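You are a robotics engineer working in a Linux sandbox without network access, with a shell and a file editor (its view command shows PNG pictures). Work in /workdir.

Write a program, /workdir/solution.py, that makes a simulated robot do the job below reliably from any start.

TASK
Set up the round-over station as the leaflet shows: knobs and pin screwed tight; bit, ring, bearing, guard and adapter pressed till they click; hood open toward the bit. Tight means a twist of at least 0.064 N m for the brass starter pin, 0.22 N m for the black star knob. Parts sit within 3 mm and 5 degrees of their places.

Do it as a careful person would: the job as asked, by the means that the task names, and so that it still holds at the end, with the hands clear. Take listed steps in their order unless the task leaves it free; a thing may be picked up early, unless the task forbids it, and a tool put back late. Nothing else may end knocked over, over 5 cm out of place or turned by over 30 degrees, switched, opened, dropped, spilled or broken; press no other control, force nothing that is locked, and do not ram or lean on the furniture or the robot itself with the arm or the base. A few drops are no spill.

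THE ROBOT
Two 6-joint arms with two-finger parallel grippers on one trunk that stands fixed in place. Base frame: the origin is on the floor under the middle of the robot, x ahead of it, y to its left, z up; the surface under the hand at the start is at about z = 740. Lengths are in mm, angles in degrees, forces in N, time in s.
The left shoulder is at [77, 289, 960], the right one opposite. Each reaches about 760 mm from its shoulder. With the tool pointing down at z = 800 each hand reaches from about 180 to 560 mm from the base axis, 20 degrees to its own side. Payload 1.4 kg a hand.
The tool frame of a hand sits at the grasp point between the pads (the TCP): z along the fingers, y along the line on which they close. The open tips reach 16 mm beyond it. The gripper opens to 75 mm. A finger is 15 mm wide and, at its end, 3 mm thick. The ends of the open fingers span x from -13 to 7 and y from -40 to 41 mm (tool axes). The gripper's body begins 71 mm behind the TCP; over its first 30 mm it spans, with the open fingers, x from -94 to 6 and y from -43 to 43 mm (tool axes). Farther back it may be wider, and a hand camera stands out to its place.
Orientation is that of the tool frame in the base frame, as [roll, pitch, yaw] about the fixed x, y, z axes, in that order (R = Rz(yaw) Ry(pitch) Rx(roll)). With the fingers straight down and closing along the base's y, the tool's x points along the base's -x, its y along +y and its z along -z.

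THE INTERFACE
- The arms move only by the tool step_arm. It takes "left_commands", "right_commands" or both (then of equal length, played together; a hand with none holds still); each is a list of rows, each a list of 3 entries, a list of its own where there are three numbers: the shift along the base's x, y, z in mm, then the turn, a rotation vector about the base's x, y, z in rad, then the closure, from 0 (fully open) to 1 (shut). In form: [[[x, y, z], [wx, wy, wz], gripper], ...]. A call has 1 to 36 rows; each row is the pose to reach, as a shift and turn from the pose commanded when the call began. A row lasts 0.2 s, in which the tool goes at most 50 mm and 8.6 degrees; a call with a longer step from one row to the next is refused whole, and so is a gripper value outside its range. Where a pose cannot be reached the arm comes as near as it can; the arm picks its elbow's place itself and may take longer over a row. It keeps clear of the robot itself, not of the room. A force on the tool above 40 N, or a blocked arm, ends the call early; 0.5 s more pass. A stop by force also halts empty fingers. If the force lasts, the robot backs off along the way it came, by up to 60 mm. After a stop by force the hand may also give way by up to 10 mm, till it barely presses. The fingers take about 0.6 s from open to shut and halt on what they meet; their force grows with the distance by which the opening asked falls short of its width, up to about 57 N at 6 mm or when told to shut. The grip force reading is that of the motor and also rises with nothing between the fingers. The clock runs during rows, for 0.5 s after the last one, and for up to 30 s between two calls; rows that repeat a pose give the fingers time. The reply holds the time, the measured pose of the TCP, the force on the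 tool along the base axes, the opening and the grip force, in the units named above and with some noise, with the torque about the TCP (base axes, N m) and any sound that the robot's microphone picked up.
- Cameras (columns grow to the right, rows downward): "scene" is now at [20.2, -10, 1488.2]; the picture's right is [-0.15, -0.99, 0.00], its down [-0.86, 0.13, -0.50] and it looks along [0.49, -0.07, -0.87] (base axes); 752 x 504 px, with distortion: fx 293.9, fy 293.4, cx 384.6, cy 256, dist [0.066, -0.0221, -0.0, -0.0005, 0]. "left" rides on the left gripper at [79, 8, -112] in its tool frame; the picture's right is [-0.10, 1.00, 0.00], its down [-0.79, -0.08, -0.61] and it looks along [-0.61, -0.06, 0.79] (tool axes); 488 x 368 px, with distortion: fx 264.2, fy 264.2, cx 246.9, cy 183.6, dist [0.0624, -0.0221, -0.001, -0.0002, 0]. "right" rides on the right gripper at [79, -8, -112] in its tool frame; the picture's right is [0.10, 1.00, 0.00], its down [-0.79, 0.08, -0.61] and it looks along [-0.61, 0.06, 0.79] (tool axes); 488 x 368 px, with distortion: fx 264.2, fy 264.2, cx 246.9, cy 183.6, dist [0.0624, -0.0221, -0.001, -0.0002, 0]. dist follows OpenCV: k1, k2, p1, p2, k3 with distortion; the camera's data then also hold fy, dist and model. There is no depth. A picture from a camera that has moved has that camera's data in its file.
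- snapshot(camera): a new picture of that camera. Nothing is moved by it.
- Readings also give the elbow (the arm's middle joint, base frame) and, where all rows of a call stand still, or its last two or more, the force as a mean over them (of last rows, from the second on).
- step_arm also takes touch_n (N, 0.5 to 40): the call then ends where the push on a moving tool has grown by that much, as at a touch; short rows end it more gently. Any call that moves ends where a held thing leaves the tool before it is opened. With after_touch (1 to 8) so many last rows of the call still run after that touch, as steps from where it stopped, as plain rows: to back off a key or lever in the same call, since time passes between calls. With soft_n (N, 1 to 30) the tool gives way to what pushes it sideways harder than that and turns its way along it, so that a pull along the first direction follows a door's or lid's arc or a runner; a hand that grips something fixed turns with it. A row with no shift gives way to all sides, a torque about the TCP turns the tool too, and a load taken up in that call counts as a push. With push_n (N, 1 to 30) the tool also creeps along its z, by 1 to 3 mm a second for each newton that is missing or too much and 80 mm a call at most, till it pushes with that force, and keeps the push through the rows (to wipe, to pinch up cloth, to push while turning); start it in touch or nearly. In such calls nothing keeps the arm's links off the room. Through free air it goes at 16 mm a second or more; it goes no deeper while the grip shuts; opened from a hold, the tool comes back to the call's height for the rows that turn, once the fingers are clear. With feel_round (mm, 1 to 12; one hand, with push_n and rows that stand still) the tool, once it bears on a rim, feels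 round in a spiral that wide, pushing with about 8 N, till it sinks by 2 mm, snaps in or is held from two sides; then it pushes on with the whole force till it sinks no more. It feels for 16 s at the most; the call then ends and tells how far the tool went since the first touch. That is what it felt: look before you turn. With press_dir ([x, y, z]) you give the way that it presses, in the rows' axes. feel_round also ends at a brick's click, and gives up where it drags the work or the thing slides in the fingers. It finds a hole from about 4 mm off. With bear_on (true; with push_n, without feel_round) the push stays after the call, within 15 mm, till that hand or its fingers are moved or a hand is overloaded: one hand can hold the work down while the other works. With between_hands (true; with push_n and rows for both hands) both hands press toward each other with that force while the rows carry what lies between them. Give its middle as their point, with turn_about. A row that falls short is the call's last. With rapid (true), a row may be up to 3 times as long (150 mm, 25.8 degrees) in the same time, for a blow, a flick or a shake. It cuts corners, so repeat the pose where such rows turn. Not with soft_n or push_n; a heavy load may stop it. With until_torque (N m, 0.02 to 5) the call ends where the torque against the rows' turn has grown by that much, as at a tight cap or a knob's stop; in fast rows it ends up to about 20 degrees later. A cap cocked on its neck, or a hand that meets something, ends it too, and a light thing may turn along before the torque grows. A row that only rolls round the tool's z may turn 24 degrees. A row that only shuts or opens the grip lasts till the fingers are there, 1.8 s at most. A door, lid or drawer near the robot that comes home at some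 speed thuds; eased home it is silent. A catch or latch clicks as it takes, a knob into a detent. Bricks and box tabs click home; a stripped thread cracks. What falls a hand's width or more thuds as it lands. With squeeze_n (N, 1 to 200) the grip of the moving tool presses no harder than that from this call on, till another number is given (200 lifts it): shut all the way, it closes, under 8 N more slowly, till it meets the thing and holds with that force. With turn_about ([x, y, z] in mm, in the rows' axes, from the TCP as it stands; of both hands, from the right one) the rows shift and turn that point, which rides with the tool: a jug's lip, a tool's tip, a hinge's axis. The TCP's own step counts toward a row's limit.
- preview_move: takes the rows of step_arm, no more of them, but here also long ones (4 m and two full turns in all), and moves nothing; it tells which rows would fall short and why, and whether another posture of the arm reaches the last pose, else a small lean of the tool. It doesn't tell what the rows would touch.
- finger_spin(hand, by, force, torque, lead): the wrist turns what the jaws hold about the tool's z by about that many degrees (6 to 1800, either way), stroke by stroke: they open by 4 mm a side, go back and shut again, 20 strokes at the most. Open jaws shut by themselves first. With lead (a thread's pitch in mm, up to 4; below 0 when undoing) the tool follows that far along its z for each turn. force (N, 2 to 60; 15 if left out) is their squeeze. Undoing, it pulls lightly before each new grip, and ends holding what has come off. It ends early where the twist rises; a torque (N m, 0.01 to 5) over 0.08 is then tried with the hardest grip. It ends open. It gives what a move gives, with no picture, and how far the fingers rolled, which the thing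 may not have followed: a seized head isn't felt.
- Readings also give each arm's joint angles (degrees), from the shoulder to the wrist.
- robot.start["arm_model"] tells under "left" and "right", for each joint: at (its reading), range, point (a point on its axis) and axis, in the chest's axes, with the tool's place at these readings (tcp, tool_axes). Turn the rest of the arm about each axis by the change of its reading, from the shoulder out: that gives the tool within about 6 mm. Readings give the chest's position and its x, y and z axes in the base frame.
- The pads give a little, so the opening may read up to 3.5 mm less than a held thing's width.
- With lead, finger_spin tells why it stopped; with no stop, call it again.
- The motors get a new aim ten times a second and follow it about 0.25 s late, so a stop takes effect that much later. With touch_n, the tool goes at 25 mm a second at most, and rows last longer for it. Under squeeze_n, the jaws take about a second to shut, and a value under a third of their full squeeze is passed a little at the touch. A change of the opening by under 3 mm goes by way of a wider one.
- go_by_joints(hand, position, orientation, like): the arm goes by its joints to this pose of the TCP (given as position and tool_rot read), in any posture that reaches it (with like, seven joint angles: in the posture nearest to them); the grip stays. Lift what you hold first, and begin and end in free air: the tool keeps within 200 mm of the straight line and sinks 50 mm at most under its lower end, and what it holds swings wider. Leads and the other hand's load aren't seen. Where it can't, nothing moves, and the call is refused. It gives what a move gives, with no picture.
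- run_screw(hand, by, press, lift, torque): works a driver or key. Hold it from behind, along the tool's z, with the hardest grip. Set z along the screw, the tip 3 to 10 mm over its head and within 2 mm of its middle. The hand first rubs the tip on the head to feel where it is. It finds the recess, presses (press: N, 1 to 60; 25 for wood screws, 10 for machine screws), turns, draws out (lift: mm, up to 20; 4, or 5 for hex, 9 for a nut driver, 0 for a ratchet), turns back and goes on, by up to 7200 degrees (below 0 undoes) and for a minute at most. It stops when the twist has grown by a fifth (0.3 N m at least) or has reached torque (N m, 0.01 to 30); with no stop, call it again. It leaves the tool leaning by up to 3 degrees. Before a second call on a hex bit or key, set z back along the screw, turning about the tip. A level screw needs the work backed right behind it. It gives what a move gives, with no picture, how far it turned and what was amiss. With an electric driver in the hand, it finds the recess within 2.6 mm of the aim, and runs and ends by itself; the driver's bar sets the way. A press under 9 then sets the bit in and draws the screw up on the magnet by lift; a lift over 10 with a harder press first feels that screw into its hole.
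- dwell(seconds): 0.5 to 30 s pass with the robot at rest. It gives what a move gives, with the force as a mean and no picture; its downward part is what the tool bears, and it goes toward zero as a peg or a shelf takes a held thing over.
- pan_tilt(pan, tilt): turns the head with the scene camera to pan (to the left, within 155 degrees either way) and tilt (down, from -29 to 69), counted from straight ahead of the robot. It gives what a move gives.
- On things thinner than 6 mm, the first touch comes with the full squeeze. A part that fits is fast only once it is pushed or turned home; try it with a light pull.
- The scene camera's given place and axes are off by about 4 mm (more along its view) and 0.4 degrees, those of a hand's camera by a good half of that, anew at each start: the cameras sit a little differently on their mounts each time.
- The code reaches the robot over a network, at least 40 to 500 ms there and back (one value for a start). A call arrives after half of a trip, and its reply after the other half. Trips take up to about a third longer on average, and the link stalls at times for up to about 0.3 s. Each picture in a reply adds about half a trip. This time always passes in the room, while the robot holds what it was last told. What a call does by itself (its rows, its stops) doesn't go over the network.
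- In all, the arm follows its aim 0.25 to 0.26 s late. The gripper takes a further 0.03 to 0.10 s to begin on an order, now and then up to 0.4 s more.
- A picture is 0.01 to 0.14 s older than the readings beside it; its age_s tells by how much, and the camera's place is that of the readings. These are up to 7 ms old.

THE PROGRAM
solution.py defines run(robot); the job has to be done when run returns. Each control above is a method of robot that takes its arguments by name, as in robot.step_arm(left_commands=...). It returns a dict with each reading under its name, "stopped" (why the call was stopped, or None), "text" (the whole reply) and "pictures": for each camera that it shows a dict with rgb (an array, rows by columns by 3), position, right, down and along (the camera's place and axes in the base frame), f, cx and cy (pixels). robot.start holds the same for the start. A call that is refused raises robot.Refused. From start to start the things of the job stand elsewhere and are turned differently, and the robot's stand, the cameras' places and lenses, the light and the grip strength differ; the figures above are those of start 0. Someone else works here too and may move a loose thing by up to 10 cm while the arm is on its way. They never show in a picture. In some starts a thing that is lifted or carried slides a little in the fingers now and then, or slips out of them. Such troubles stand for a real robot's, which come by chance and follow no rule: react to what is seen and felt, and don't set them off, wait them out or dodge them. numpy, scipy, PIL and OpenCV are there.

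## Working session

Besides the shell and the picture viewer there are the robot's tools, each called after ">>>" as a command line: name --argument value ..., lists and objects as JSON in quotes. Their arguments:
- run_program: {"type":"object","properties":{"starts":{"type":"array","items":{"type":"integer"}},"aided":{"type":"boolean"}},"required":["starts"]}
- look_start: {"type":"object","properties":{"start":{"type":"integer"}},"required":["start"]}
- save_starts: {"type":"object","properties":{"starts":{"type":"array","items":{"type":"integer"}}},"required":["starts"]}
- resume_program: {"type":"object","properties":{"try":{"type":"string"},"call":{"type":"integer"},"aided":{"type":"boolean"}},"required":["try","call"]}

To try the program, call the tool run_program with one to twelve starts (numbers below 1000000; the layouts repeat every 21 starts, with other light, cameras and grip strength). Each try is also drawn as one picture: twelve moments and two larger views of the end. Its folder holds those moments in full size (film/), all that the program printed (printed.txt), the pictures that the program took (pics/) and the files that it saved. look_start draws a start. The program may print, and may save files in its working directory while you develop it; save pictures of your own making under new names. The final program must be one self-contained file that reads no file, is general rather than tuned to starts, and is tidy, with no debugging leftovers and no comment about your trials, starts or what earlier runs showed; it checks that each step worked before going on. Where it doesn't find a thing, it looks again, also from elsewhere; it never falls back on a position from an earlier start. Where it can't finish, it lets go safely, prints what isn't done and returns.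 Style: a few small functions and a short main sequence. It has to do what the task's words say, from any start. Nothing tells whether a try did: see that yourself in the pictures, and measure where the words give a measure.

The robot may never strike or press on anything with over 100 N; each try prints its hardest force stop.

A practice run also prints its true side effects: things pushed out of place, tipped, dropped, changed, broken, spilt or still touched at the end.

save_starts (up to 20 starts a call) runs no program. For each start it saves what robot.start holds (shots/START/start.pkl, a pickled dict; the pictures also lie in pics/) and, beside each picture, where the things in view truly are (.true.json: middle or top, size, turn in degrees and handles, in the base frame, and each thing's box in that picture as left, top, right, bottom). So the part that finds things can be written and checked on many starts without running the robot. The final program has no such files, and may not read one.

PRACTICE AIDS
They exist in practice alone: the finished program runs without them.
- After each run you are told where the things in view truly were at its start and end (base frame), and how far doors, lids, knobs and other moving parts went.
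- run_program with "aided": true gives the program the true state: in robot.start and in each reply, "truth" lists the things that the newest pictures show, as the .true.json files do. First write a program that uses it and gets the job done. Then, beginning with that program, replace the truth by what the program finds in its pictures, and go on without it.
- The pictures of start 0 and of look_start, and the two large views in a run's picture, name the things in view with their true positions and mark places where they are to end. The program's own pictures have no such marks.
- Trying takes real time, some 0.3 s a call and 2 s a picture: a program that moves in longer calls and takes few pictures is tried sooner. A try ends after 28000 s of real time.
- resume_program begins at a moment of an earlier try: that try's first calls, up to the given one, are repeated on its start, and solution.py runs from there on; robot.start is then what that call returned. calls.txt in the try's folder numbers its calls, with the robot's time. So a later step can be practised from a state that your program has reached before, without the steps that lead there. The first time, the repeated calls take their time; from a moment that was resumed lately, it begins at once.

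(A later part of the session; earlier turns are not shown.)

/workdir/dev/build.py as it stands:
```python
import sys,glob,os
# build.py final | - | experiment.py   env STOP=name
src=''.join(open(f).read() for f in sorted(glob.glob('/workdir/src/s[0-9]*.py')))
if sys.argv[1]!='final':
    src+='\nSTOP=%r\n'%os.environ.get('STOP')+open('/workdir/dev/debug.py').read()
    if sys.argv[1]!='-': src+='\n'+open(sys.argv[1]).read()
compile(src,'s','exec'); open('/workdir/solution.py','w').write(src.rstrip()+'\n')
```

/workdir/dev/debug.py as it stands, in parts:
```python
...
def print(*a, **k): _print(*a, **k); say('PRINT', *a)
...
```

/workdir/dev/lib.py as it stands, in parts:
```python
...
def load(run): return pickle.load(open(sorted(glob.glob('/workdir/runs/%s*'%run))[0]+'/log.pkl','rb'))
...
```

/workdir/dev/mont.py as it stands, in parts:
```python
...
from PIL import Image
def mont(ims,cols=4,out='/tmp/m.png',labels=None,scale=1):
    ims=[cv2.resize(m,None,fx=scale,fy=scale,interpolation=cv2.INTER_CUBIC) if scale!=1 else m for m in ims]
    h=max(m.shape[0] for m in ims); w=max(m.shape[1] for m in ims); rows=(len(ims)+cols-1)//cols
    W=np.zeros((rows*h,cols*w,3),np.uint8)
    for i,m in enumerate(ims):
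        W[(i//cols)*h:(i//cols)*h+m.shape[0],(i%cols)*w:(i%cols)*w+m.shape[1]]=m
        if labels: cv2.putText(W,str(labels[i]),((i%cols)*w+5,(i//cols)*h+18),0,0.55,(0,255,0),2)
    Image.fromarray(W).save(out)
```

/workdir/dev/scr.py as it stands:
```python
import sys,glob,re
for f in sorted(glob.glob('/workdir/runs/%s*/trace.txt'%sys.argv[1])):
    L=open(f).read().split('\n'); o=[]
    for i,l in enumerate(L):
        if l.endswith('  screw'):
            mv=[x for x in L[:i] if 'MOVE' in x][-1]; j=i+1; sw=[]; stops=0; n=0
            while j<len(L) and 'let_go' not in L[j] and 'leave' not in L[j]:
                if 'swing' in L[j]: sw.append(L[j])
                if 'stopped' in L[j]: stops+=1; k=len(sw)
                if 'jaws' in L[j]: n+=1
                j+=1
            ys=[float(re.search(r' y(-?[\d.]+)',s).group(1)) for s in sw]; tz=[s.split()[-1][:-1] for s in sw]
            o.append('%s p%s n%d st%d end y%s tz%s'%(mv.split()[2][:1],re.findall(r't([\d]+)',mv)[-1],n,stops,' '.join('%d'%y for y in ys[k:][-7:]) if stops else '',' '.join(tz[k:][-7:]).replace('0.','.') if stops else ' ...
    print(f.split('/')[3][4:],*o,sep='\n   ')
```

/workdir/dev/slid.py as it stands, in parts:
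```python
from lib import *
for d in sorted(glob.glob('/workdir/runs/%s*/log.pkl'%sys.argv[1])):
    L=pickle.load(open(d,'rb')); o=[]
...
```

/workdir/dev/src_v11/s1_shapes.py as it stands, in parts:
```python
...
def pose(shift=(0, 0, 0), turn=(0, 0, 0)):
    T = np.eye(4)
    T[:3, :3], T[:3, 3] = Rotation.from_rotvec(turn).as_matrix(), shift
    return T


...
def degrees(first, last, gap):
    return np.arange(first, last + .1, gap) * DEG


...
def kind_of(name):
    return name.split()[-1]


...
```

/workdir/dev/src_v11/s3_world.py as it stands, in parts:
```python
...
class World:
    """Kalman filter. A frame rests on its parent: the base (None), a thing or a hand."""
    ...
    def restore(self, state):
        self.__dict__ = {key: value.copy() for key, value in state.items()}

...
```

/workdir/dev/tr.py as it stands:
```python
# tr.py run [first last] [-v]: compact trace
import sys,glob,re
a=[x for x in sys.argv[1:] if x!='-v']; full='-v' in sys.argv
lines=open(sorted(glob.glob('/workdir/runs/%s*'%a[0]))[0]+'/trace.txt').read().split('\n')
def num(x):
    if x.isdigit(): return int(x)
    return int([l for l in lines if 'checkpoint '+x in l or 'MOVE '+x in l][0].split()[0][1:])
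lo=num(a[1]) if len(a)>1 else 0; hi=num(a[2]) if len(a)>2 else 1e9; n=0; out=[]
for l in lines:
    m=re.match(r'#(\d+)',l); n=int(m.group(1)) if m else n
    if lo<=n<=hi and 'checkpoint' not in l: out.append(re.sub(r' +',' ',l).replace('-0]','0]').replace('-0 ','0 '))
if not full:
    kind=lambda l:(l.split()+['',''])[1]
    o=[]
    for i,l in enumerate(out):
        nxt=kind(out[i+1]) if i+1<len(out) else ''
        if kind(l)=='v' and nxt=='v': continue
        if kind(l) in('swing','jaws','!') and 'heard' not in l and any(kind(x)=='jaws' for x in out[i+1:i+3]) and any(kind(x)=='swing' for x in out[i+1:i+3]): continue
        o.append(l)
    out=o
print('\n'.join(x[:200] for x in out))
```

View /workdir/runs/038_start600/film.png

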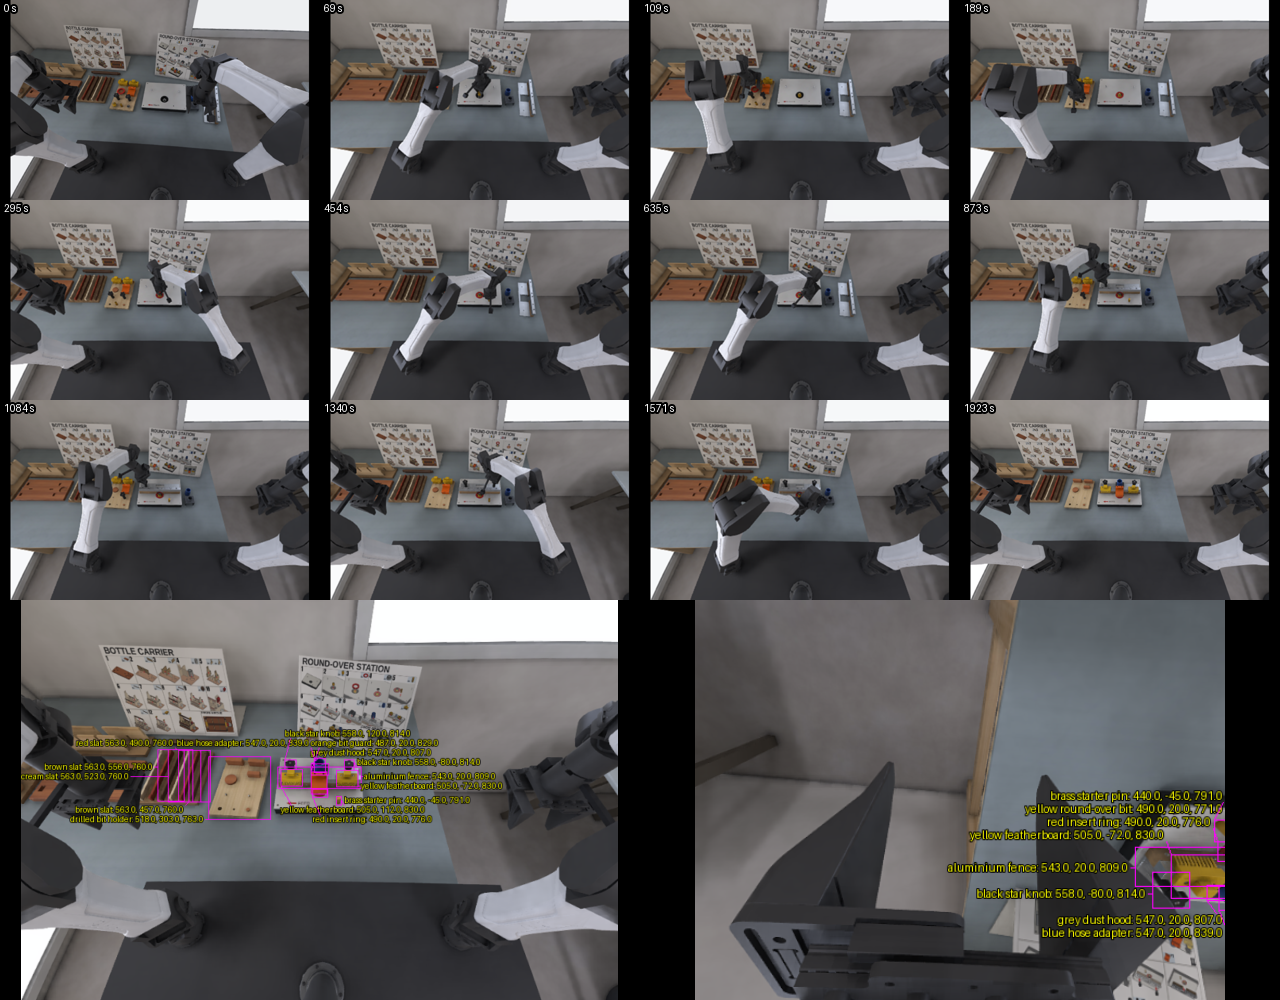

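```bash
cd /workdir/dev; cat mont.py; cat > mp.py <<'EOF'
# mp.py run first last [step]: montage of the program's pictures
import sys,glob,cv2,numpy as np
d=sorted(glob.glob('/workdir/runs/%s*'%sys.argv[1]))[0]; fs=[f for f in sorted(glob.glob(d+'/pics/*.png')) if int(sys.argv[2])<=int(f.split('/')[-1].split('_')[0])<=int(sys.argv[3])][::int(sys.argv[4]) if len(sys.argv)>4 else 1]
n=len(fs); cols=3 if n<=9 else 4; w=488 if cols==3 else 366; ims=[]
for f in fs:
    im=cv2.resize(cv2.imread(f),(w,w*368//488),interpolation=cv2.INTER_AREA); cv2.putText(im,f.split('/')[-1][:-4],(4,16),0,.55,(0,255,255),1,cv2.LINE_AA); ims.append(im)
ims+=[ims[0]*0]*(-n%cols); cv2.imwrite('/tmp/m.png',np.vstack([np.hstack(ims[i:i+cols]) for i in range(0,len(ims),cols)])); print(n)
EOF
ls ../runs/038_start600/pics/*.png | tail -8; python3 mp.py 038_start600 780 810; ls ../runs/038_start608/pics/*.png | xargs -n1 basename | tr '\n' ' ' | sed 's/.png//g'; echo; ls ../runs/038_start604/pics/*.png | xargs -n1 basename | tr '\n' ' '| sed 's/.png//g'
```

```text
import numpy as np, cv2, pickle
from PIL import Image
def mont(ims,cols=4,out='/tmp/m.png',labels=None,scale=1):
    ims=[cv2.resize(m,None,fx=scale,fy=scale,interpolation=cv2.INTER_CUBIC) if scale!=1 else m for m in ims]
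    h=max(m.shape[0] for m in ims); w=max(m.shape[1] for m in ims); rows=(len(ims)+cols-1)//cols
    W=np.zeros((rows*h,cols*w,3),np.uint8)
    for i,m in enumerate(ims):
        W[(i//cols)*h:(i//cols)*h+m.shape[0],(i%cols)*w:(i%cols)*w+m.shape[1]]=m
        if labels: cv2.putText(W,str(labels[i]),((i%cols)*w+5,(i//cols)*h+18),0,0.55,(0,255,0),2)
    Image.fromarray(W).save(out)
../runs/038_start600/pics/779_left.png
../runs/038_start600/pics/784_left.png
../runs/038_start600/pics/786_left.png
../runs/038_start600/pics/789_left.png
../runs/038_start600/pics/798_left.png
../runs/038_start600/pics/802_left.png
../runs/038_start600/pics/806_right.png
../runs/038_start600/pics/809_left.png
7
000_left 000_right 000_scene 005_scene 008_left 010_left 016_left 020_left 024_left 037_left 042_left 045_left 048_left 055_left 059_left 061_left 076_left 082_left 090_left 093_left 095_left 101_left 104_left 107_left 115_left 120_left 127_right 131_right 137_right 141_right 145_right 152_right 237_right 240_right 243_right 248_right 252_right 256_right 265_right 269_right 282_right 286_right 290_left 293_left 301_left 303_left 306_left 313_left 409_left 415_right 419_right 440_right 442_right 445_right 452_right 544_right 546_right 548_right 550_right 555_right 558_right 560_right 570_right 574_right 576_right 581_right 583_right 585_right 588_right 600_right 602_right 604_right 606_right 611_right 613_right 615_right 631_right 636_right 640_left 644_left 650_left 652_left 656_left 663_left 667_left 673_right 676_right 681_right 683_right 685_right 694_right 698_right 702_left 704_left 710_left 714_left 716_left 726_left 730_left 732_left 735_left 746_left 749_left 752_left 758_left 762_left 767_right 769_right 
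000_left 000_right 000_scene 005_scene 008_left 014_scene 017_left 020_left 023_left 028_left 035_left 039_left 041_left 054_left 059_left 075_left 079_left 082_left 085_left 091_left 095_left 098_left 106_left 112_left 125_left 132_right 136_right 142_right 144_right 149_right 161_right 165_right 168_right 170_right 175_right 179_right 181_right 185_right 188_right 197_right 285_right 288_right 292_right 297_right 299_right 301_right 310_right 314_right 316_right 319_right 324_right 329_right 332_right 334_right 336_right 344_right 348_right 351_right 357_right 360_right 378_right 382_right 385_left 389_left 396_left 398_left 401_left 409_left 568_left 570_left 572_left 575_left 602_left 607_right 610_right 615_right 619_right 621_right 628_right 714_right 716_right 718_right 720_right 725_right 728_right 730_right 741_right 745_right 747_right 750_right 755_right 757_right 760_right 775_right 780_right 785_left 789_left 795_left 797_left 800_left 810_left 814_left 819_right 821_right 826_right 828_right 830_right 840_right 844_right 847_left 851_left 856_left 858_left 862_left 871_left 875_left 880_right 882_right 888_right 890_right 892_right 900_right 904_right 906_right 910_left 
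```

View /tmp/m.png

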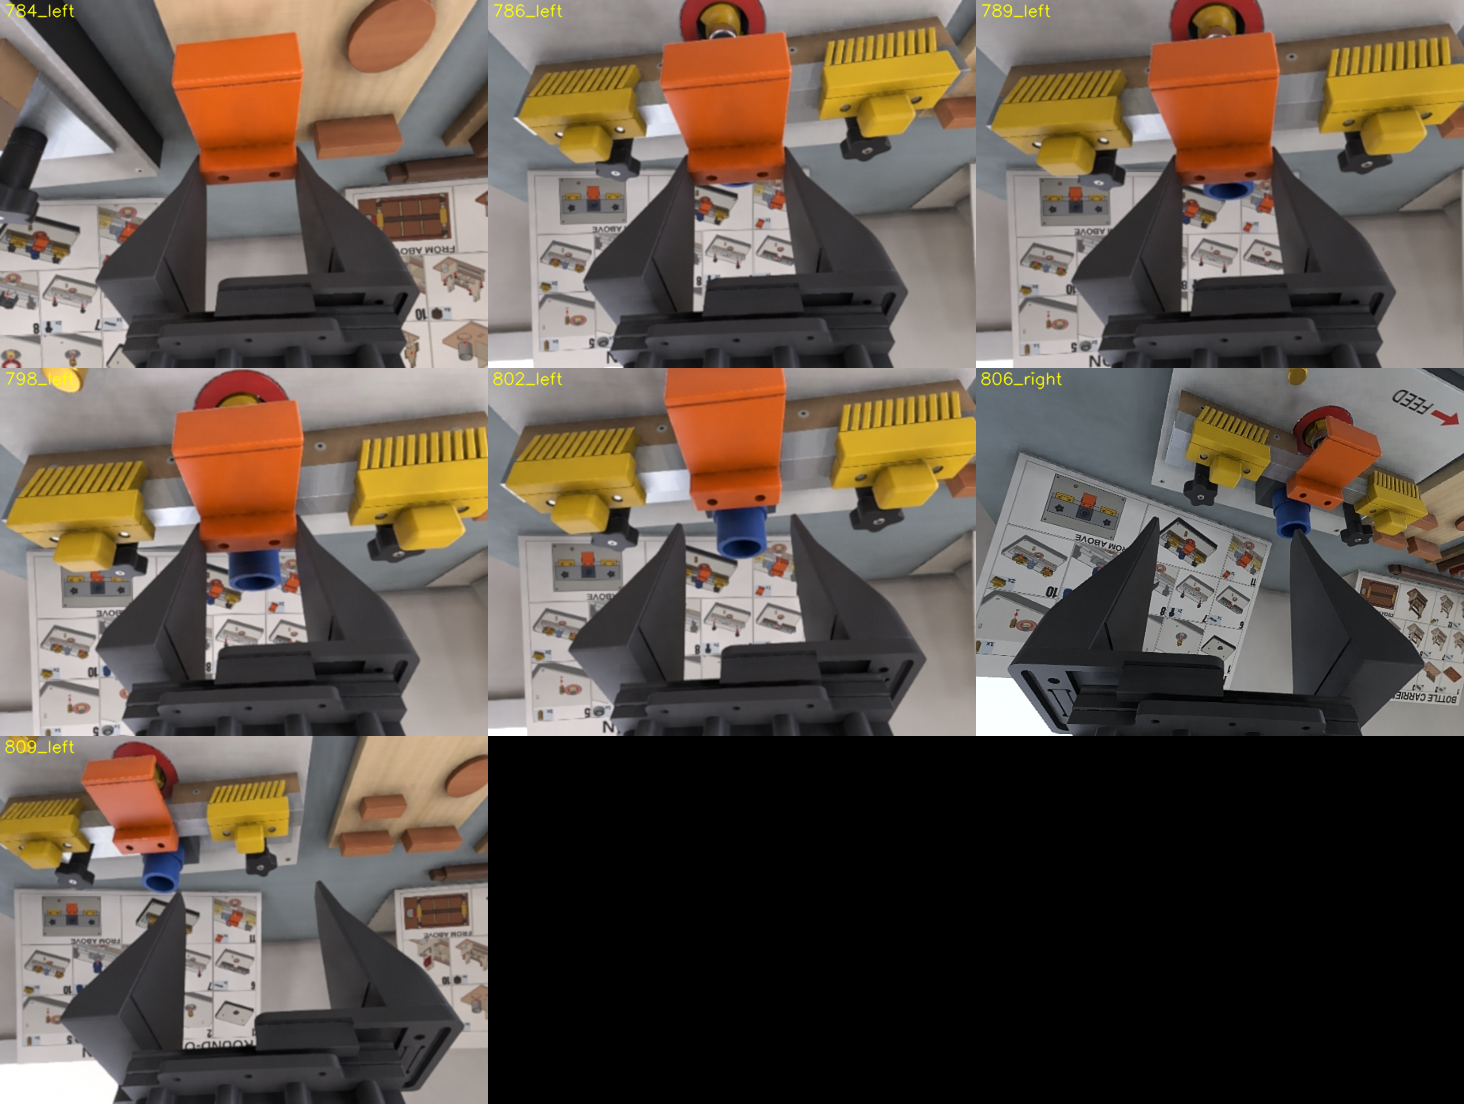

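```bash
cd /workdir/dev; python3 mp.py 038_start608 570 668; cp /tmp/m.png /tmp/m1.png; python3 mp.py 038_start604 378 607
```

```text
23
14
```

View /tmp/m1.png

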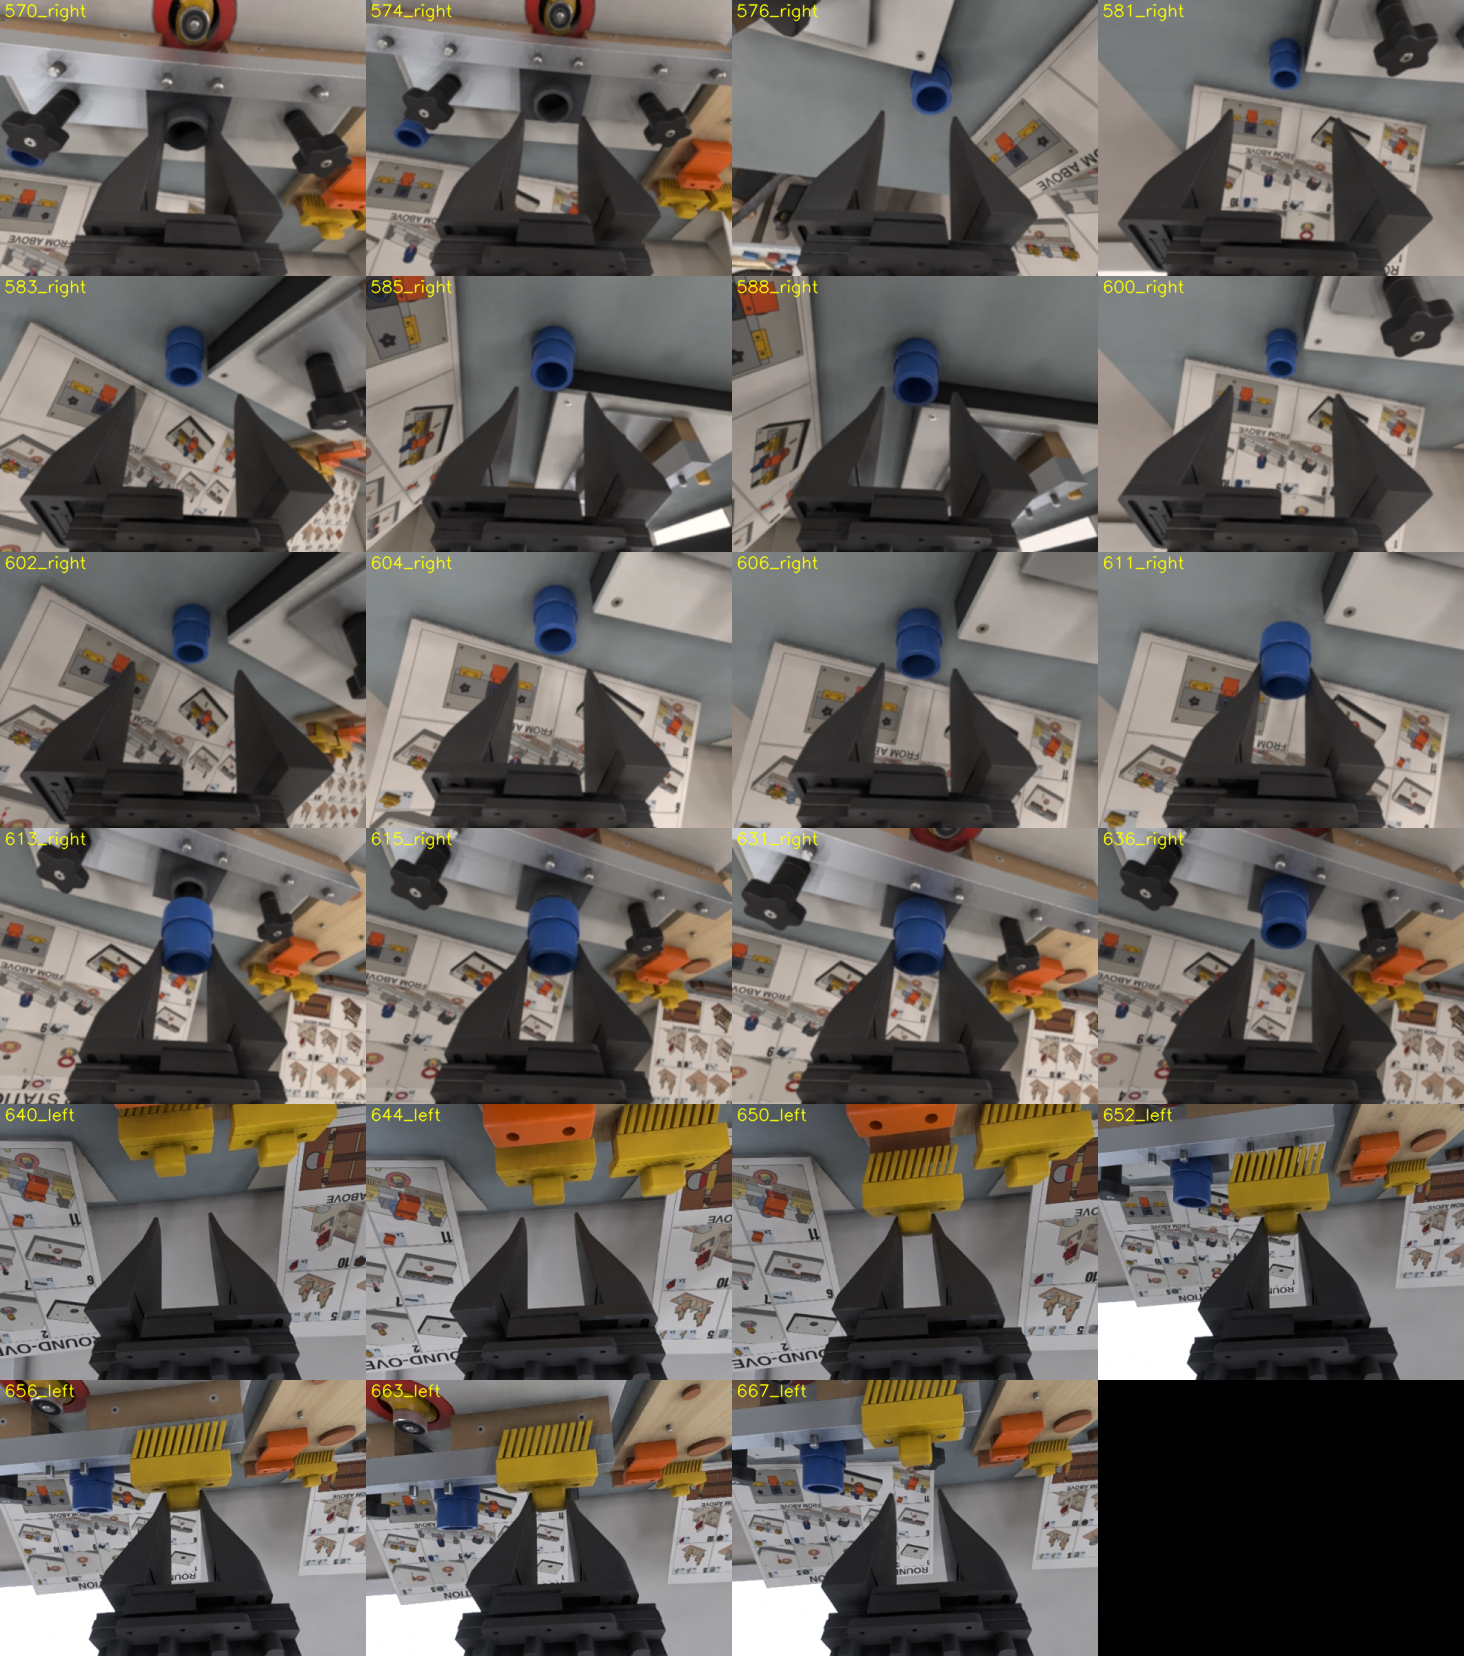

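View /tmp/m.png

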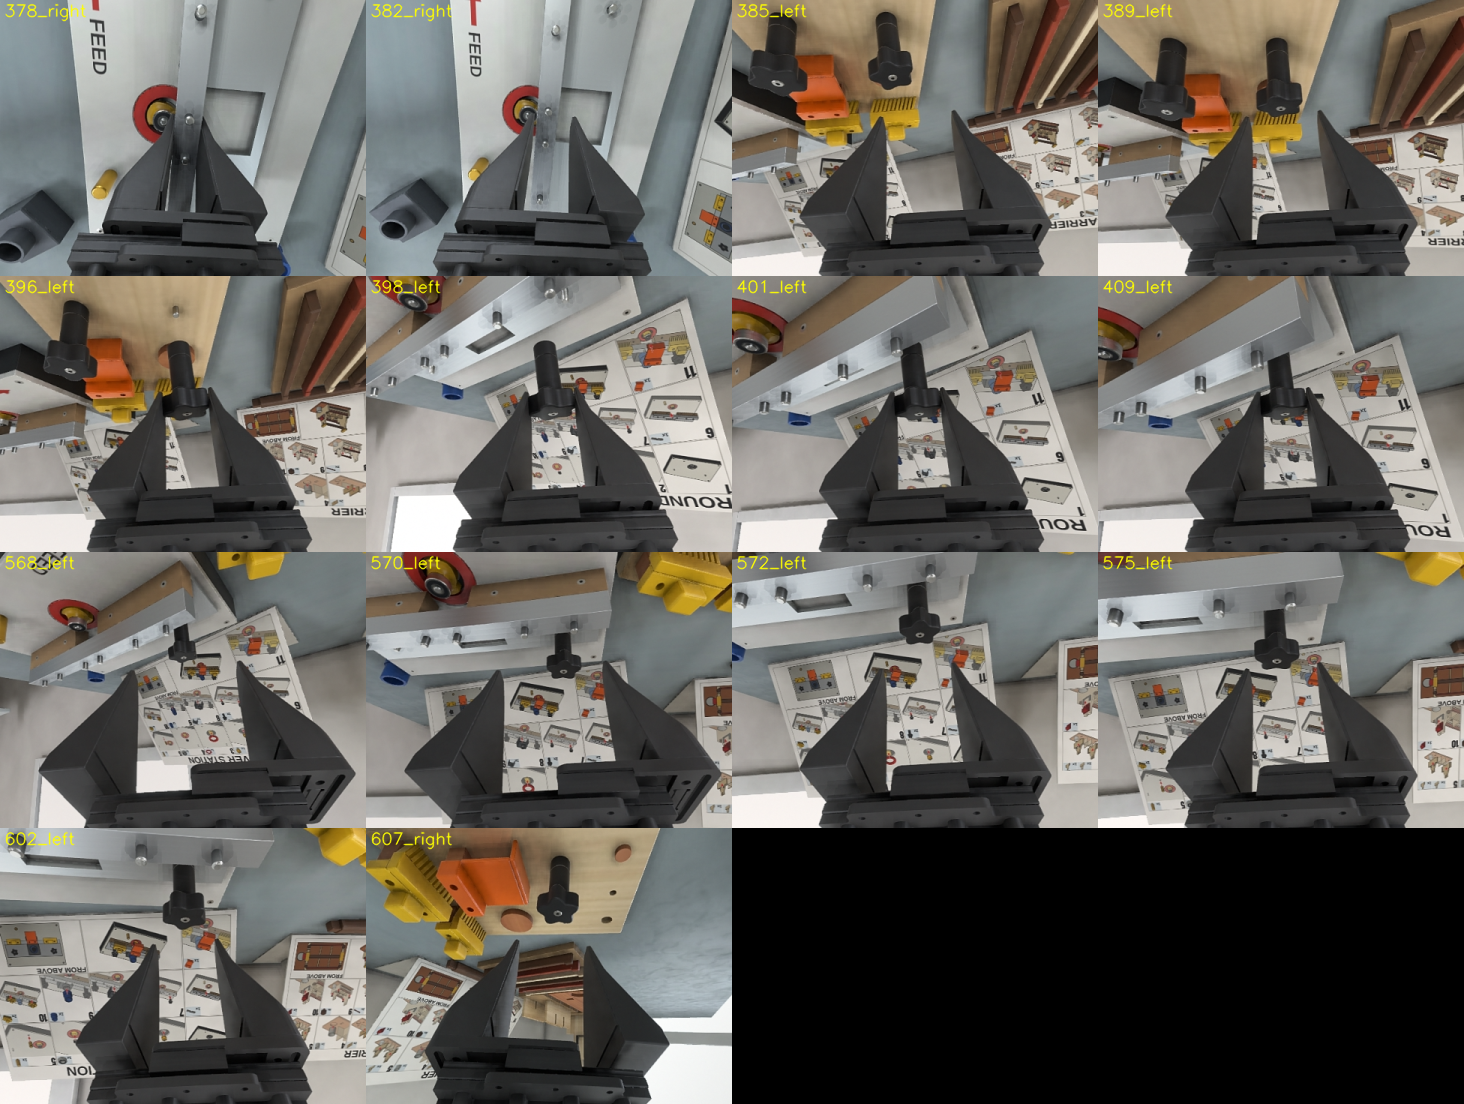

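```bash
cd /workdir/dev; cat > tot.py <<'EOF'
from lib import *
import re
for d in sorted(sum([glob.glob('/workdir/runs/%s*'%a) for a in sys.argv[1:]],[])):
    if not os.path.exists(d+'/log.pkl'): continue
    run=d.split('/')[-1]; lines=open(d+'/trace.txt').read().split('\n')
    if not any(l.endswith('  screw') for l in lines): continue
    L=load(run); out=[]
    num=lambda l:int(l.split()[0][1:])
    for i,l in enumerate(lines):
        if l.endswith('  screw'):
            name=[x for x in lines[:i] if 'MOVE' in x][-1].split()[2]; a=num([x for x in lines[:i] if ' look ' in x][-1]); b=num([x for x in lines[i:] if 'let_go' in x or 'withdraw' in x][0])
            w=World(); w.restore(L[a-1]['world']); full='pin' if name=='pin' else name+' knob'; p=w.pose(full)[:2,3]; ys=[]
            for e in L[a-1:b+2]:
                t=[t for t in e['reply'].get('truth') or [] if kind_of(full) in t['name'] and norm(np.array(t['centre'][:2])-p)<45]
                if t: ys.append(t[0]['yaw'])
            ys=np.degrees(np.unwrap(np.radians(ys))); st=-np.diff(ys); st=st[abs(st)>8]
            out.append('%s %d (%d calls, med %d)'%(name[0],ys[0]-ys[-1],b-a,np.median(st) if len(st) else 0))
    print(run,*out,sep=' | ')
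EOF
python3 tot.py 031 033 036 037; python3 build.py -
```

```text
031_start320 | p 2160 (72 calls, med 129) | l 2183 (76 calls, med 128) | r 2184 (76 calls, med 129)
031_start325 | p 2158 (72 calls, med 128) | l 2183 (76 calls, med 128) | r 2194 (84 calls, med 115)
031_start328 | p 2176 (76 calls, med 128) | l 2184 (76 calls, med 128) | r 2194 (84 calls, med 114)
031_start330 | p 2180 (76 calls, med 129) | l 2183 (84 calls, med 117) | r 2183 (76 calls, med 128)
033_start420 | p 2160 (72 calls, med 129) | l 2183 (76 calls, med 128) | r 2185 (80 calls, med 127)
033_start421 | p 2163 (72 calls, med 129) | l 2184 (84 calls, med 115) | r 2183 (76 calls, med 128)
033_start428 | p 2159 (76 calls, med 128) | l 2183 (76 calls, med 128) | r 2183 (76 calls, med 128)
033_start431 | p 2160 (76 calls, med 126) | l 2185 (76 calls, med 128) | r 2184 (76 calls, med 128)
033_start433 | p 2160 (72 calls, med 128) | l 2183 (76 calls, med 128) | r 2193 (84 calls, med 115)
033_start434 | p 2161 (72 calls, med 128) | l 2184 (76 calls, med 128) | r 2184 (76 calls, med 128)
033_start436 | p 2160 (76 calls, med 128) | l 2183 (100 calls, med 93) | r 2184 (80 calls, med 122)
033_start437 | p 2160 (72 calls, med 128) | l 2183 (96 calls, med 98) | r 2185 (80 calls, med 122)
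033_start438 | p 2160 (76 calls, med 126) | l 2184 (76 calls, med 127) | r 2184 (84 calls, med 115)
033_start439 | p 2161 (72 calls, med 129) | l 2185 (82 calls, med 95) | r 2192 (76 calls, med 128)
033_start443 | p 98 (8 calls, med 18) | p 2061 (72 calls, med 129) | l 2183 (100 calls, med 94) | r 2183 (84 calls, med 118)
036_start421 | p 2159 (72 calls, med 129) | l 2183 (84 calls, med 114) | r 2184 (76 calls, med 128)
036_start444 | p 2160 (72 calls, med 128) | l 2182 (76 calls, med 128) | r 2183 (84 calls, med 115)
037_start505 | p 2240 (76 calls, med 129) | l 2186 (128 calls, med 78) | r 2184 (76 calls, med 127)
037_start512 | p 2160 (72 calls, med 128) | l 2183 (76 calls, med 129) | r 2183 (76 calls, med 128)
```

```bash
cd /workdir/dev; python3 tr.py 033_start443 pin fence -v | grep -B12 -A26 -m1 " screw" | cut -c1-140; python3 scr.py 036
```

```text
#156 v [6.7 1.8 8.1|0.8 -1.6 -0.3] [-4 -2 9]
#157 look plate 0.90 pin 0.91 (449.5 -141.9 788.5 y-60.4 t1.3) <448 -144 799 y-61 t2>
#160 look plate 0.84 pin 0.95 (442.9 -144.3 797.7 y-60.6 t0.6) <442 -146 808 y-61 t1>
#161 v [0.7 -0.8 16.4|0.3 0.4 -0.5] [0 0 0]
#162 v [-0.9 0.4 12.8|0.3 0.2 -0.3] [0 0 0]
#163 v [-0.8 0.5 12.4|0.3 0.2 -0.3] [0 0 1]
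#164 v [-0.5 -0.1 10.8|0.1 0.1 -0.4] [0 0 0]
#165 v [-0.7 -0.0 7.0|0.1 0.4 -0.1] [-2 0 2]
#166 v [-1.1 0.2 6.2|0.0 0.3 -0.0] [-6 -1 10]
#167 look plate 0.91 pin 0.88 (440.5 -143.2 786.6 y-60.3 t1.1) <440 -145 797 y-62 t0>
#169 swing 0.12 (431.9 -136.1 813.4 y-39.3 t42.2) [-6 0 6] <-0.07 0.09 0.01>
#170 thread True [0 -1 -7] 814.7
#170 screw
#171 swing 0.07 (433.5 -134.5 813.4 y-57.0 t42.5) [-4 1 4] <-0.12 0.13 0.04>
#174 jaws 0.0 [-1 -1 1]
#175 PRINT Trouble: the pin slipped out of the fingers.
#175 withdraw
#176 jaws 29.7 [4 2 1]
#177 locate
#179 look plate 0.90 holder 0.85
#179 search pin True (444.2 -143.0 784.5 y98.6 t1.7) <440 -145 797 y-160 t0> 24/1.00/0.63/444,-142,y98,t1 23/1.00/0.62/444,-143,y8,t1 23/1.0
#181 look plate 0.90 holder 0.90
#181 search pin True (443.9 -141.8 784.6 y98.1 t1.3) <440 -145 797 y-160 t0> 27/1.00/0.65/443,-141,y98,t1 26/1.00/0.64/443,-141,y7,t1 25/1.0
#181 MOVE pin right (441.9 -144.2 814.6 y50.1 t8.7) > plate True (439.5 -143.9 809.5 y24.0 t10.0)
#183 look plate 0.88 pin 0.91 (443.1 -142.0 784.8 y98.5 t1.3) <440 -145 797 y-160 t0>
#184 v [-0.1 -0.2 48.6|-0.5 0.2 0.0] [-2 -1 0]
#185 v [-2.6 -0.6 23.3|-0.4 0.7 -0.0] [0 0 0]
#186 look plate 0.86 pin 0.93 (443.1 -142.0 784.8 y98.9 t1.3) <440 -145 797 y-160 t0>
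#187 v [-1.0 -1.1 5.3|-0.0 0.1 0.0] [0 0 1]
#188 v [-0.4 -0.4 0.3|-0.0 0.3 0.1] [-1 0 1]
#189 jaws 12.7 [-2 -1 2]
#189 screw
#190 swing 0.07 (441.5 -140.4 814.2 y-30.8 t10.5) [1 0 7] <-0.14 0.03 0.05>
#193 jaws 12.4 [0 0 2]
#194 swing 0.07 (440.0 -139.8 814.7 y-30.9 t9.8) [-2 -1 6] <-0.01 -0.13 0.03>
#197 jaws 12.4 [2 1 1]
#198 swing 0.07 (441.0 -140.4 813.1 y-31.3 t10.2) [-1 0 1] <-0.02 -0.04 0.07>
#201 jaws 12.9 [0 0 0]
#202 swing 0.07 (440.9 -139.8 811.9 y-31.1 t10.3) [2 0 7] <-0.06 0.06 0.02>
start421
   p p20 n17 st2 end y51 tz.02
   l p35 n20 st2 end y62 tz.03
   r p20 n18 st2 end y25 tz-.06
start444
   p p15 n17 st2 end y-23 tz-.06
   l p20 n18 st2 end y3 tz.01
   r p45 n20 st2 end y58 tz-.04
```

>>> run_program --starts '[600,603,604,608,629,650]' --aided true

```text
start 600: the program ran to its end; ended at 1956 s after 755 calls; force stops 0; side effects: none; picture: runs/039_start600/film.png
truly, at the start (base frame, mm): aluminium fence middle [488.0, -303.0, 769.0], turned -5.0 degrees; grey dust hood middle [459.0, -186.0, 767.0], turned -88.0 degrees; yellow featherboard middle [614.0, 339.0, 786.0], turned -93.0 degrees; yellow featherboard middle [609.0, 257.0, 786.0], turned -93.0 degrees; yellow round-over bit middle [425.0, 356.0, 769.0], turned -93.0 degrees; red insert ring middle [542.0, 342.0, 769.0], turned -93.0 degrees; guide bearing middle [420.0, 260.0, 767.0], turned -93.0 degrees; brass starter pin middle [422.0, 308.0, 769.0], turned -93.0 degrees; orange bit guard middle [539.0, 262.0, 777.0], turned -93.0 degrees; blue hose adapter middle [531.0, -182.0, 762.0], turned -85.0 degrees; black star knob middle [478.0, 345.0, 786.0], turned -93.0 degrees; black star knob middle [474.0, 265.0, 786.0], turned -93.0 degrees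; brown slat middle [563.0, 457.0, 760.0], turned 0.0 degrees; red slat middle [563.0, 490.0, 760.0], turned 0.0 degrees; cream slat middle [563.0, 523.0, 760.0], turned 0.0 degrees; brown slat middle [563.0, 556.0, 760.0], turned 0.0 degrees
truly, at the end (base frame, mm): aluminium fence middle [543.0, 20.0, 809.0], turned -90.0 degrees; grey dust hood middle [547.0, 20.0, 807.0], turned -90.0 degrees; yellow featherboard middle [505.0, 112.0, 830.0], turned -90.0 degrees; yellow featherboard middle [505.0, -72.0, 830.0], turned -90.0 degrees; yellow round-over bit middle [490.0, 20.0, 771.0], turned -114.0 degrees; red insert ring middle [490.0, 20.0, 776.0], turned -127.0 degrees; brass starter pin middle [440.0, -45.0, 791.0], turned -162.0 degrees; orange bit guard middle [487.0, 20.0, 829.0], turned -90.0 degrees; blue hose adapter middle [547.0, 21.0, 839.0], turned -76.0 degrees; black star knob middle [558.0, 120.0, 814.0], turned -134.0 degrees; black star knob middle [558.0, -80.0, 814.0], turned 97.0 degrees; brown slat middle [563.0, 457.0, 760.0], turned 0.0 degrees; red slat middle [563.0, 490.0, 760.0], turned 0.0 degrees; drilled bit holder middle [518.0, 303.0, 763.0], turned -93.0 degrees; cream slat middle [563.0, 523.0, 760.0], turned 0.0 degrees; brown slat middle [563.0, 556.0, 760.0], turned 0.0 degrees
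Trouble: the bearing does not sit fast in its place.
Trouble: the fence slid in the fingers.
The station is set up.

start 603: the program ran to its end; ended at 1647 s after 697 calls; force stops 0; side effects: none; picture: runs/039_start603/film.png
truly, at the start (base frame, mm): aluminium fence middle [526.0, -481.0, 769.0], turned 1.0 degrees; grey dust hood middle [312.0, -231.0, 767.0], turned -93.0 degrees; yellow featherboard middle [596.0, 186.0, 786.0], turned -85.0 degrees; yellow featherboard middle [603.0, 104.0, 786.0], turned -85.0 degrees; yellow round-over bit middle [407.0, 177.0, 769.0], turned -85.0 degrees; red insert ring middle [525.0, 179.0, 769.0], turned -85.0 degrees; guide bearing middle [415.0, 81.0, 767.0], turned -85.0 degrees; brass starter pin middle [411.0, 129.0, 769.0], turned -85.0 degrees; orange bit guard middle [533.0, 99.0, 777.0], turned -85.0 degrees; blue hose adapter middle [562.0, -346.0, 762.0], turned -58.0 degrees; black star knob middle [461.0, 174.0, 786.0], turned -85.0 degrees; black star knob middle [468.0, 94.0, 786.0], turned -85.0 degrees; brown slat middle [513.0, 406.0, 760.0], turned 0.0 degrees; cream slat middle [513.0, 373.0, 760.0], turned 0.0 degrees; red slat middle [513.0, 439.0, 760.0], turned 0.0 degrees; red slat middle [513.0, 340.0, 760.0], turned 0.0 degrees
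truly, at the end (base frame, mm): aluminium fence middle [493.0, -130.0, 809.0], turned -90.0 degrees; grey dust hood middle [497.0, -129.0, 807.0], turned -90.0 degrees; yellow featherboard middle [455.0, -38.0, 830.0], turned -90.0 degrees; yellow featherboard middle [455.0, -221.0, 830.0], turned -91.0 degrees; yellow round-over bit middle [440.0, -130.0, 771.0], turned -114.0 degrees; red insert ring middle [440.0, -130.0, 776.0], turned -173.0 degrees; guide bearing middle [440.0, -130.0, 791.0], turned -101.0 degrees; brass starter pin middle [390.0, -195.0, 791.0], turned -128.0 degrees; orange bit guard middle [437.0, -129.0, 829.0], turned -91.0 degrees; blue hose adapter middle [497.0, -130.0, 839.0], turned -34.0 degrees; black star knob middle [508.0, -30.0, 814.0], turned -120.0 degrees; black star knob middle [508.0, -230.0, 814.0], turned -156.0 degrees; red slat middle [513.0, 439.0, 760.0], turned 0.0 degrees; cream slat middle [513.0, 472.0, 760.0], turned 0.0 degrees; brown slat middle [513.0, 406.0, 760.0], turned 0.0 degrees; cream slat middle [513.0, 373.0, 760.0], turned 0.0 degrees
Trouble: the fingers met something beside the ring.
Trouble: the guard is not where it should be.
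The station is set up.

start 604: the program ran to its end; ended at 1591 s after 659 calls; force stops 0; side effects: none; picture: runs/039_start604/film.png
truly, at the start (base frame, mm): aluminium fence middle [524.0, -419.0, 769.0], turned 7.0 degrees; grey dust hood middle [339.0, -236.0, 767.0], turned -55.0 degrees; yellow featherboard middle [546.0, 201.0, 786.0], turned -112.0 degrees; yellow featherboard middle [516.0, 125.0, 786.0], turned -112.0 degrees; yellow round-over bit middle [373.0, 278.0, 769.0], turned -112.0 degrees; red insert ring middle [480.0, 227.0, 769.0], turned -112.0 degrees; guide bearing middle [337.0, 189.0, 767.0], turned -112.0 degrees; brass starter pin middle [355.0, 234.0, 769.0], turned -112.0 degrees; orange bit guard middle [451.0, 152.0, 777.0], turned -112.0 degrees; blue hose adapter middle [639.0, -262.0, 762.0], turned -99.0 degrees; black star knob middle [420.0, 251.0, 786.0], turned -112.0 degrees; black star knob middle [390.0, 176.0, 786.0], turned -112.0 degrees; cream slat middle [563.0, 423.0, 760.0], turned 0.0 degrees; red slat middle [563.0, 390.0, 760.0], turned 0.0 degrees; brown slat middle [563.0, 456.0, 760.0], turned 0.0 degrees; brown slat middle [563.0, 357.0, 760.0], turned 0.0 degrees
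truly, at the end (base frame, mm): aluminium fence middle [542.0, -80.0, 809.0], turned -90.0 degrees; grey dust hood middle [546.0, -80.0, 807.0], turned -90.0 degrees; yellow featherboard middle [504.0, 12.0, 830.0], turned -90.0 degrees; yellow featherboard middle [505.0, -172.0, 830.0], turned -90.0 degrees; yellow round-over bit middle [490.0, -80.0, 771.0], turned -89.0 degrees; red insert ring middle [490.0, -80.0, 776.0], turned -115.0 degrees; guide bearing middle [490.0, -80.0, 791.0], turned -151.0 degrees; brass starter pin middle [440.0, -145.0, 791.0], turned -139.0 degrees; orange bit guard middle [486.0, -80.0, 829.0], turned -90.0 degrees; blue hose adapter middle [547.0, -80.0, 839.0], turned -84.0 degrees; black star knob middle [558.0, 20.0, 814.0], turned -146.0 degrees; black star knob middle [558.0, -180.0, 814.0], turned -178.0 degrees; cream slat middle [563.0, 423.0, 760.0], turned 0.0 degrees; brown slat middle [563.0, 456.0, 760.0], turned 0.0 degrees; red slat middle [563.0, 390.0, 760.0], turned 0.0 degrees; red slat middle [563.0, 489.0, 760.0], turned 0.0 degrees
The station is set up.

start 608: the program ran to its end; ended at 1765 s after 714 calls; force stops 0; side effects: none; picture: runs/039_start608/film.png
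truly, at the start (base frame, mm): aluminium fence middle [464.0, -463.0, 769.0], turned -7.0 degrees; grey dust hood middle [352.0, -313.0, 767.0], turned -100.0 degrees; yellow featherboard middle [679.0, 176.0, 786.0], turned -91.0 degrees; yellow featherboard middle [678.0, 94.0, 786.0], turned -91.0 degrees; yellow round-over bit middle [490.0, 186.0, 769.0], turned -91.0 degrees; red insert ring middle [607.0, 176.0, 769.0], turned -91.0 degrees; guide bearing middle [488.0, 90.0, 767.0], turned -91.0 degrees; brass starter pin middle [489.0, 138.0, 769.0], turned -91.0 degrees; orange bit guard middle [608.0, 96.0, 777.0], turned -91.0 degrees; blue hose adapter middle [592.0, -301.0, 762.0], turned -81.0 degrees; black star knob middle [543.0, 177.0, 786.0], turned -91.0 degrees; black star knob middle [542.0, 97.0, 786.0], turned -91.0 degrees; brown slat middle [513.0, 406.0, 760.0], turned 0.0 degrees; cream slat middle [513.0, 373.0, 760.0], turned 0.0 degrees; red slat middle [513.0, 439.0, 760.0], turned 0.0 degrees; red slat middle [513.0, 340.0, 760.0], turned 0.0 degrees
truly, at the end (base frame, mm): aluminium fence middle [493.0, -130.0, 809.0], turned -90.0 degrees; grey dust hood middle [497.0, -129.0, 807.0], turned -90.0 degrees; yellow featherboard middle [455.0, -38.0, 830.0], turned -90.0 degrees; yellow featherboard middle [454.0, -222.0, 830.0], turned -90.0 degrees; yellow round-over bit middle [440.0, -130.0, 771.0], turned -126.0 degrees; red insert ring middle [440.0, -130.0, 776.0], turned -126.0 degrees; guide bearing middle [440.0, -130.0, 791.0], turned -139.0 degrees; brass starter pin middle [390.0, -195.0, 791.0], turned -31.0 degrees; orange bit guard middle [437.0, -129.0, 829.0], turned -90.0 degrees; blue hose adapter middle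 [496.0, -129.0, 839.0], turned -119.0 degrees; black star knob middle [508.0, -30.0, 814.0], turned -118.0 degrees; black star knob middle [508.0, -230.0, 814.0], turned -143.0 degrees; red slat middle [513.0, 439.0, 760.0], turned 0.0 degrees; cream slat middle [513.0, 472.0, 760.0], turned 0.0 degrees; brown slat middle [513.0, 406.0, 760.0], turned 0.0 degrees; cream slat middle [513.0, 373.0, 760.0], turned 0.0 degrees
Trouble: the right knob does not sit fast in its place.
The station is set up.

start 629: the program ran to its end; ended at 1785 s after 744 calls; force stops 0; side effects: none; picture: runs/039_start629/film.png
truly, at the start (base frame, mm): aluminium fence middle [464.0, -463.0, 769.0], turned -7.0 degrees; grey dust hood middle [352.0, -313.0, 767.0], turned -100.0 degrees; yellow featherboard middle [679.0, 176.0, 786.0], turned -91.0 degrees; yellow featherboard middle [678.0, 94.0, 786.0], turned -91.0 degrees; yellow round-over bit middle [490.0, 186.0, 769.0], turned -91.0 degrees; red insert ring middle [607.0, 176.0, 769.0], turned -91.0 degrees; guide bearing middle [488.0, 90.0, 767.0], turned -91.0 degrees; brass starter pin middle [489.0, 138.0, 769.0], turned -91.0 degrees; orange bit guard middle [608.0, 96.0, 777.0], turned -91.0 degrees; blue hose adapter middle [592.0, -301.0, 762.0], turned -81.0 degrees; black star knob middle [543.0, 177.0, 786.0], turned -91.0 degrees; black star knob middle [542.0, 97.0, 786.0], turned -91.0 degrees; brown slat middle [513.0, 406.0, 760.0], turned 0.0 degrees; cream slat middle [513.0, 373.0, 760.0], turned 0.0 degrees; red slat middle [513.0, 439.0, 760.0], turned 0.0 degrees; red slat middle [513.0, 340.0, 760.0], turned 0.0 degrees
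truly, at the end (base frame, mm): aluminium fence middle [492.0, -130.0, 809.0], turned -90.0 degrees; grey dust hood middle [496.0, -130.0, 807.0], turned -90.0 degrees; yellow featherboard middle [455.0, -38.0, 830.0], turned -91.0 degrees; yellow featherboard middle [454.0, -222.0, 830.0], turned -90.0 degrees; yellow round-over bit middle [440.0, -130.0, 771.0], turned -126.0 degrees; red insert ring middle [440.0, -130.0, 776.0], turned -127.0 degrees; guide bearing middle [440.0, -130.0, 791.0], turned -138.0 degrees; brass starter pin middle [390.0, -195.0, 791.0], turned -46.0 degrees; orange bit guard middle [436.0, -129.0, 829.0], turned -90.0 degrees; blue hose adapter middle [496.0, -130.0, 839.0], turned 11.0 degrees; black star knob middle [508.0, -30.0, 814.0], turned -118.0 degrees; black star knob middle [508.0, -230.0, 814.0], turned -143.0 degrees; red slat middle [513.0, 439.0, 760.0], turned 0.0 degrees; cream slat middle [513.0, 472.0, 760.0], turned 0.0 degrees; brown slat middle [513.0, 406.0, 760.0], turned 0.0 degrees; cream slat middle [513.0, 373.0, 760.0], turned 0.0 degrees
Trouble: the adapter does not come free.
The station is set up.

start 650: the program ran to its end; ended at 3049 s after 1324 calls; force stops 0; side effects: none; picture: runs/039_start650/film.png
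truly, at the start (base frame, mm): aluminium fence middle [464.0, -463.0, 769.0], turned -7.0 degrees; grey dust hood middle [352.0, -313.0, 767.0], turned -100.0 degrees; yellow featherboard middle [679.0, 176.0, 786.0], turned -91.0 degrees; yellow featherboard middle [678.0, 94.0, 786.0], turned -91.0 degrees; yellow round-over bit middle [490.0, 186.0, 769.0], turned -91.0 degrees; red insert ring middle [607.0, 176.0, 769.0], turned -91.0 degrees; guide bearing middle [488.0, 90.0, 767.0], turned -91.0 degrees; brass starter pin middle [489.0, 138.0, 769.0], turned -91.0 degrees; orange bit guard middle [608.0, 96.0, 777.0], turned -91.0 degrees; blue hose adapter middle [592.0, -301.0, 762.0], turned -81.0 degrees; black star knob middle [543.0, 177.0, 786.0], turned -91.0 degrees; black star knob middle [542.0, 97.0, 786.0], turned -91.0 degrees; brown slat middle [513.0, 406.0, 760.0], turned 0.0 degrees; cream slat middle [513.0, 373.0, 760.0], turned 0.0 degrees; red slat middle [513.0, 439.0, 760.0], turned 0.0 degrees; red slat middle [513.0, 340.0, 760.0], turned 0.0 degrees
truly, at the end (base frame, mm): aluminium fence middle [492.0, -131.0, 809.0], turned -90.0 degrees; grey dust hood middle [497.0, -131.0, 807.0], turned -90.0 degrees; yellow featherboard middle [454.0, -39.0, 830.0], turned -90.0 degrees; yellow featherboard middle [455.0, -223.0, 830.0], turned -90.0 degrees; yellow round-over bit middle [440.0, -130.0, 771.0], turned -126.0 degrees; red insert ring middle [440.0, -130.0, 776.0], turned -174.0 degrees; guide bearing middle [440.0, -130.0, 791.0], turned -137.0 degrees; brass starter pin middle [390.0, -195.0, 791.0], turned -30.0 degrees; orange bit guard middle [436.0, -131.0, 829.0], turned -90.0 degrees; blue hose adapter middle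 [497.0, -131.0, 839.0], turned -132.0 degrees; black star knob middle [508.0, -30.0, 814.0], turned -76.0 degrees; black star knob middle [508.0, -230.0, 814.0], turned 55.0 degrees; red slat middle [513.0, 439.0, 760.0], turned 0.0 degrees; cream slat middle [513.0, 472.0, 760.0], turned 0.0 degrees; brown slat middle [513.0, 406.0, 760.0], turned 0.0 degrees; cream slat middle [513.0, 373.0, 760.0], turned 0.0 degrees
Trouble: the ring does not go in.
Trouble: the fence slid in the fingers.
Trouble: the left knob slipped out of the fingers.
Trouble: the left knob is not where it should be.
Trouble: the right knob is not where it should be.
The station is set up.
```

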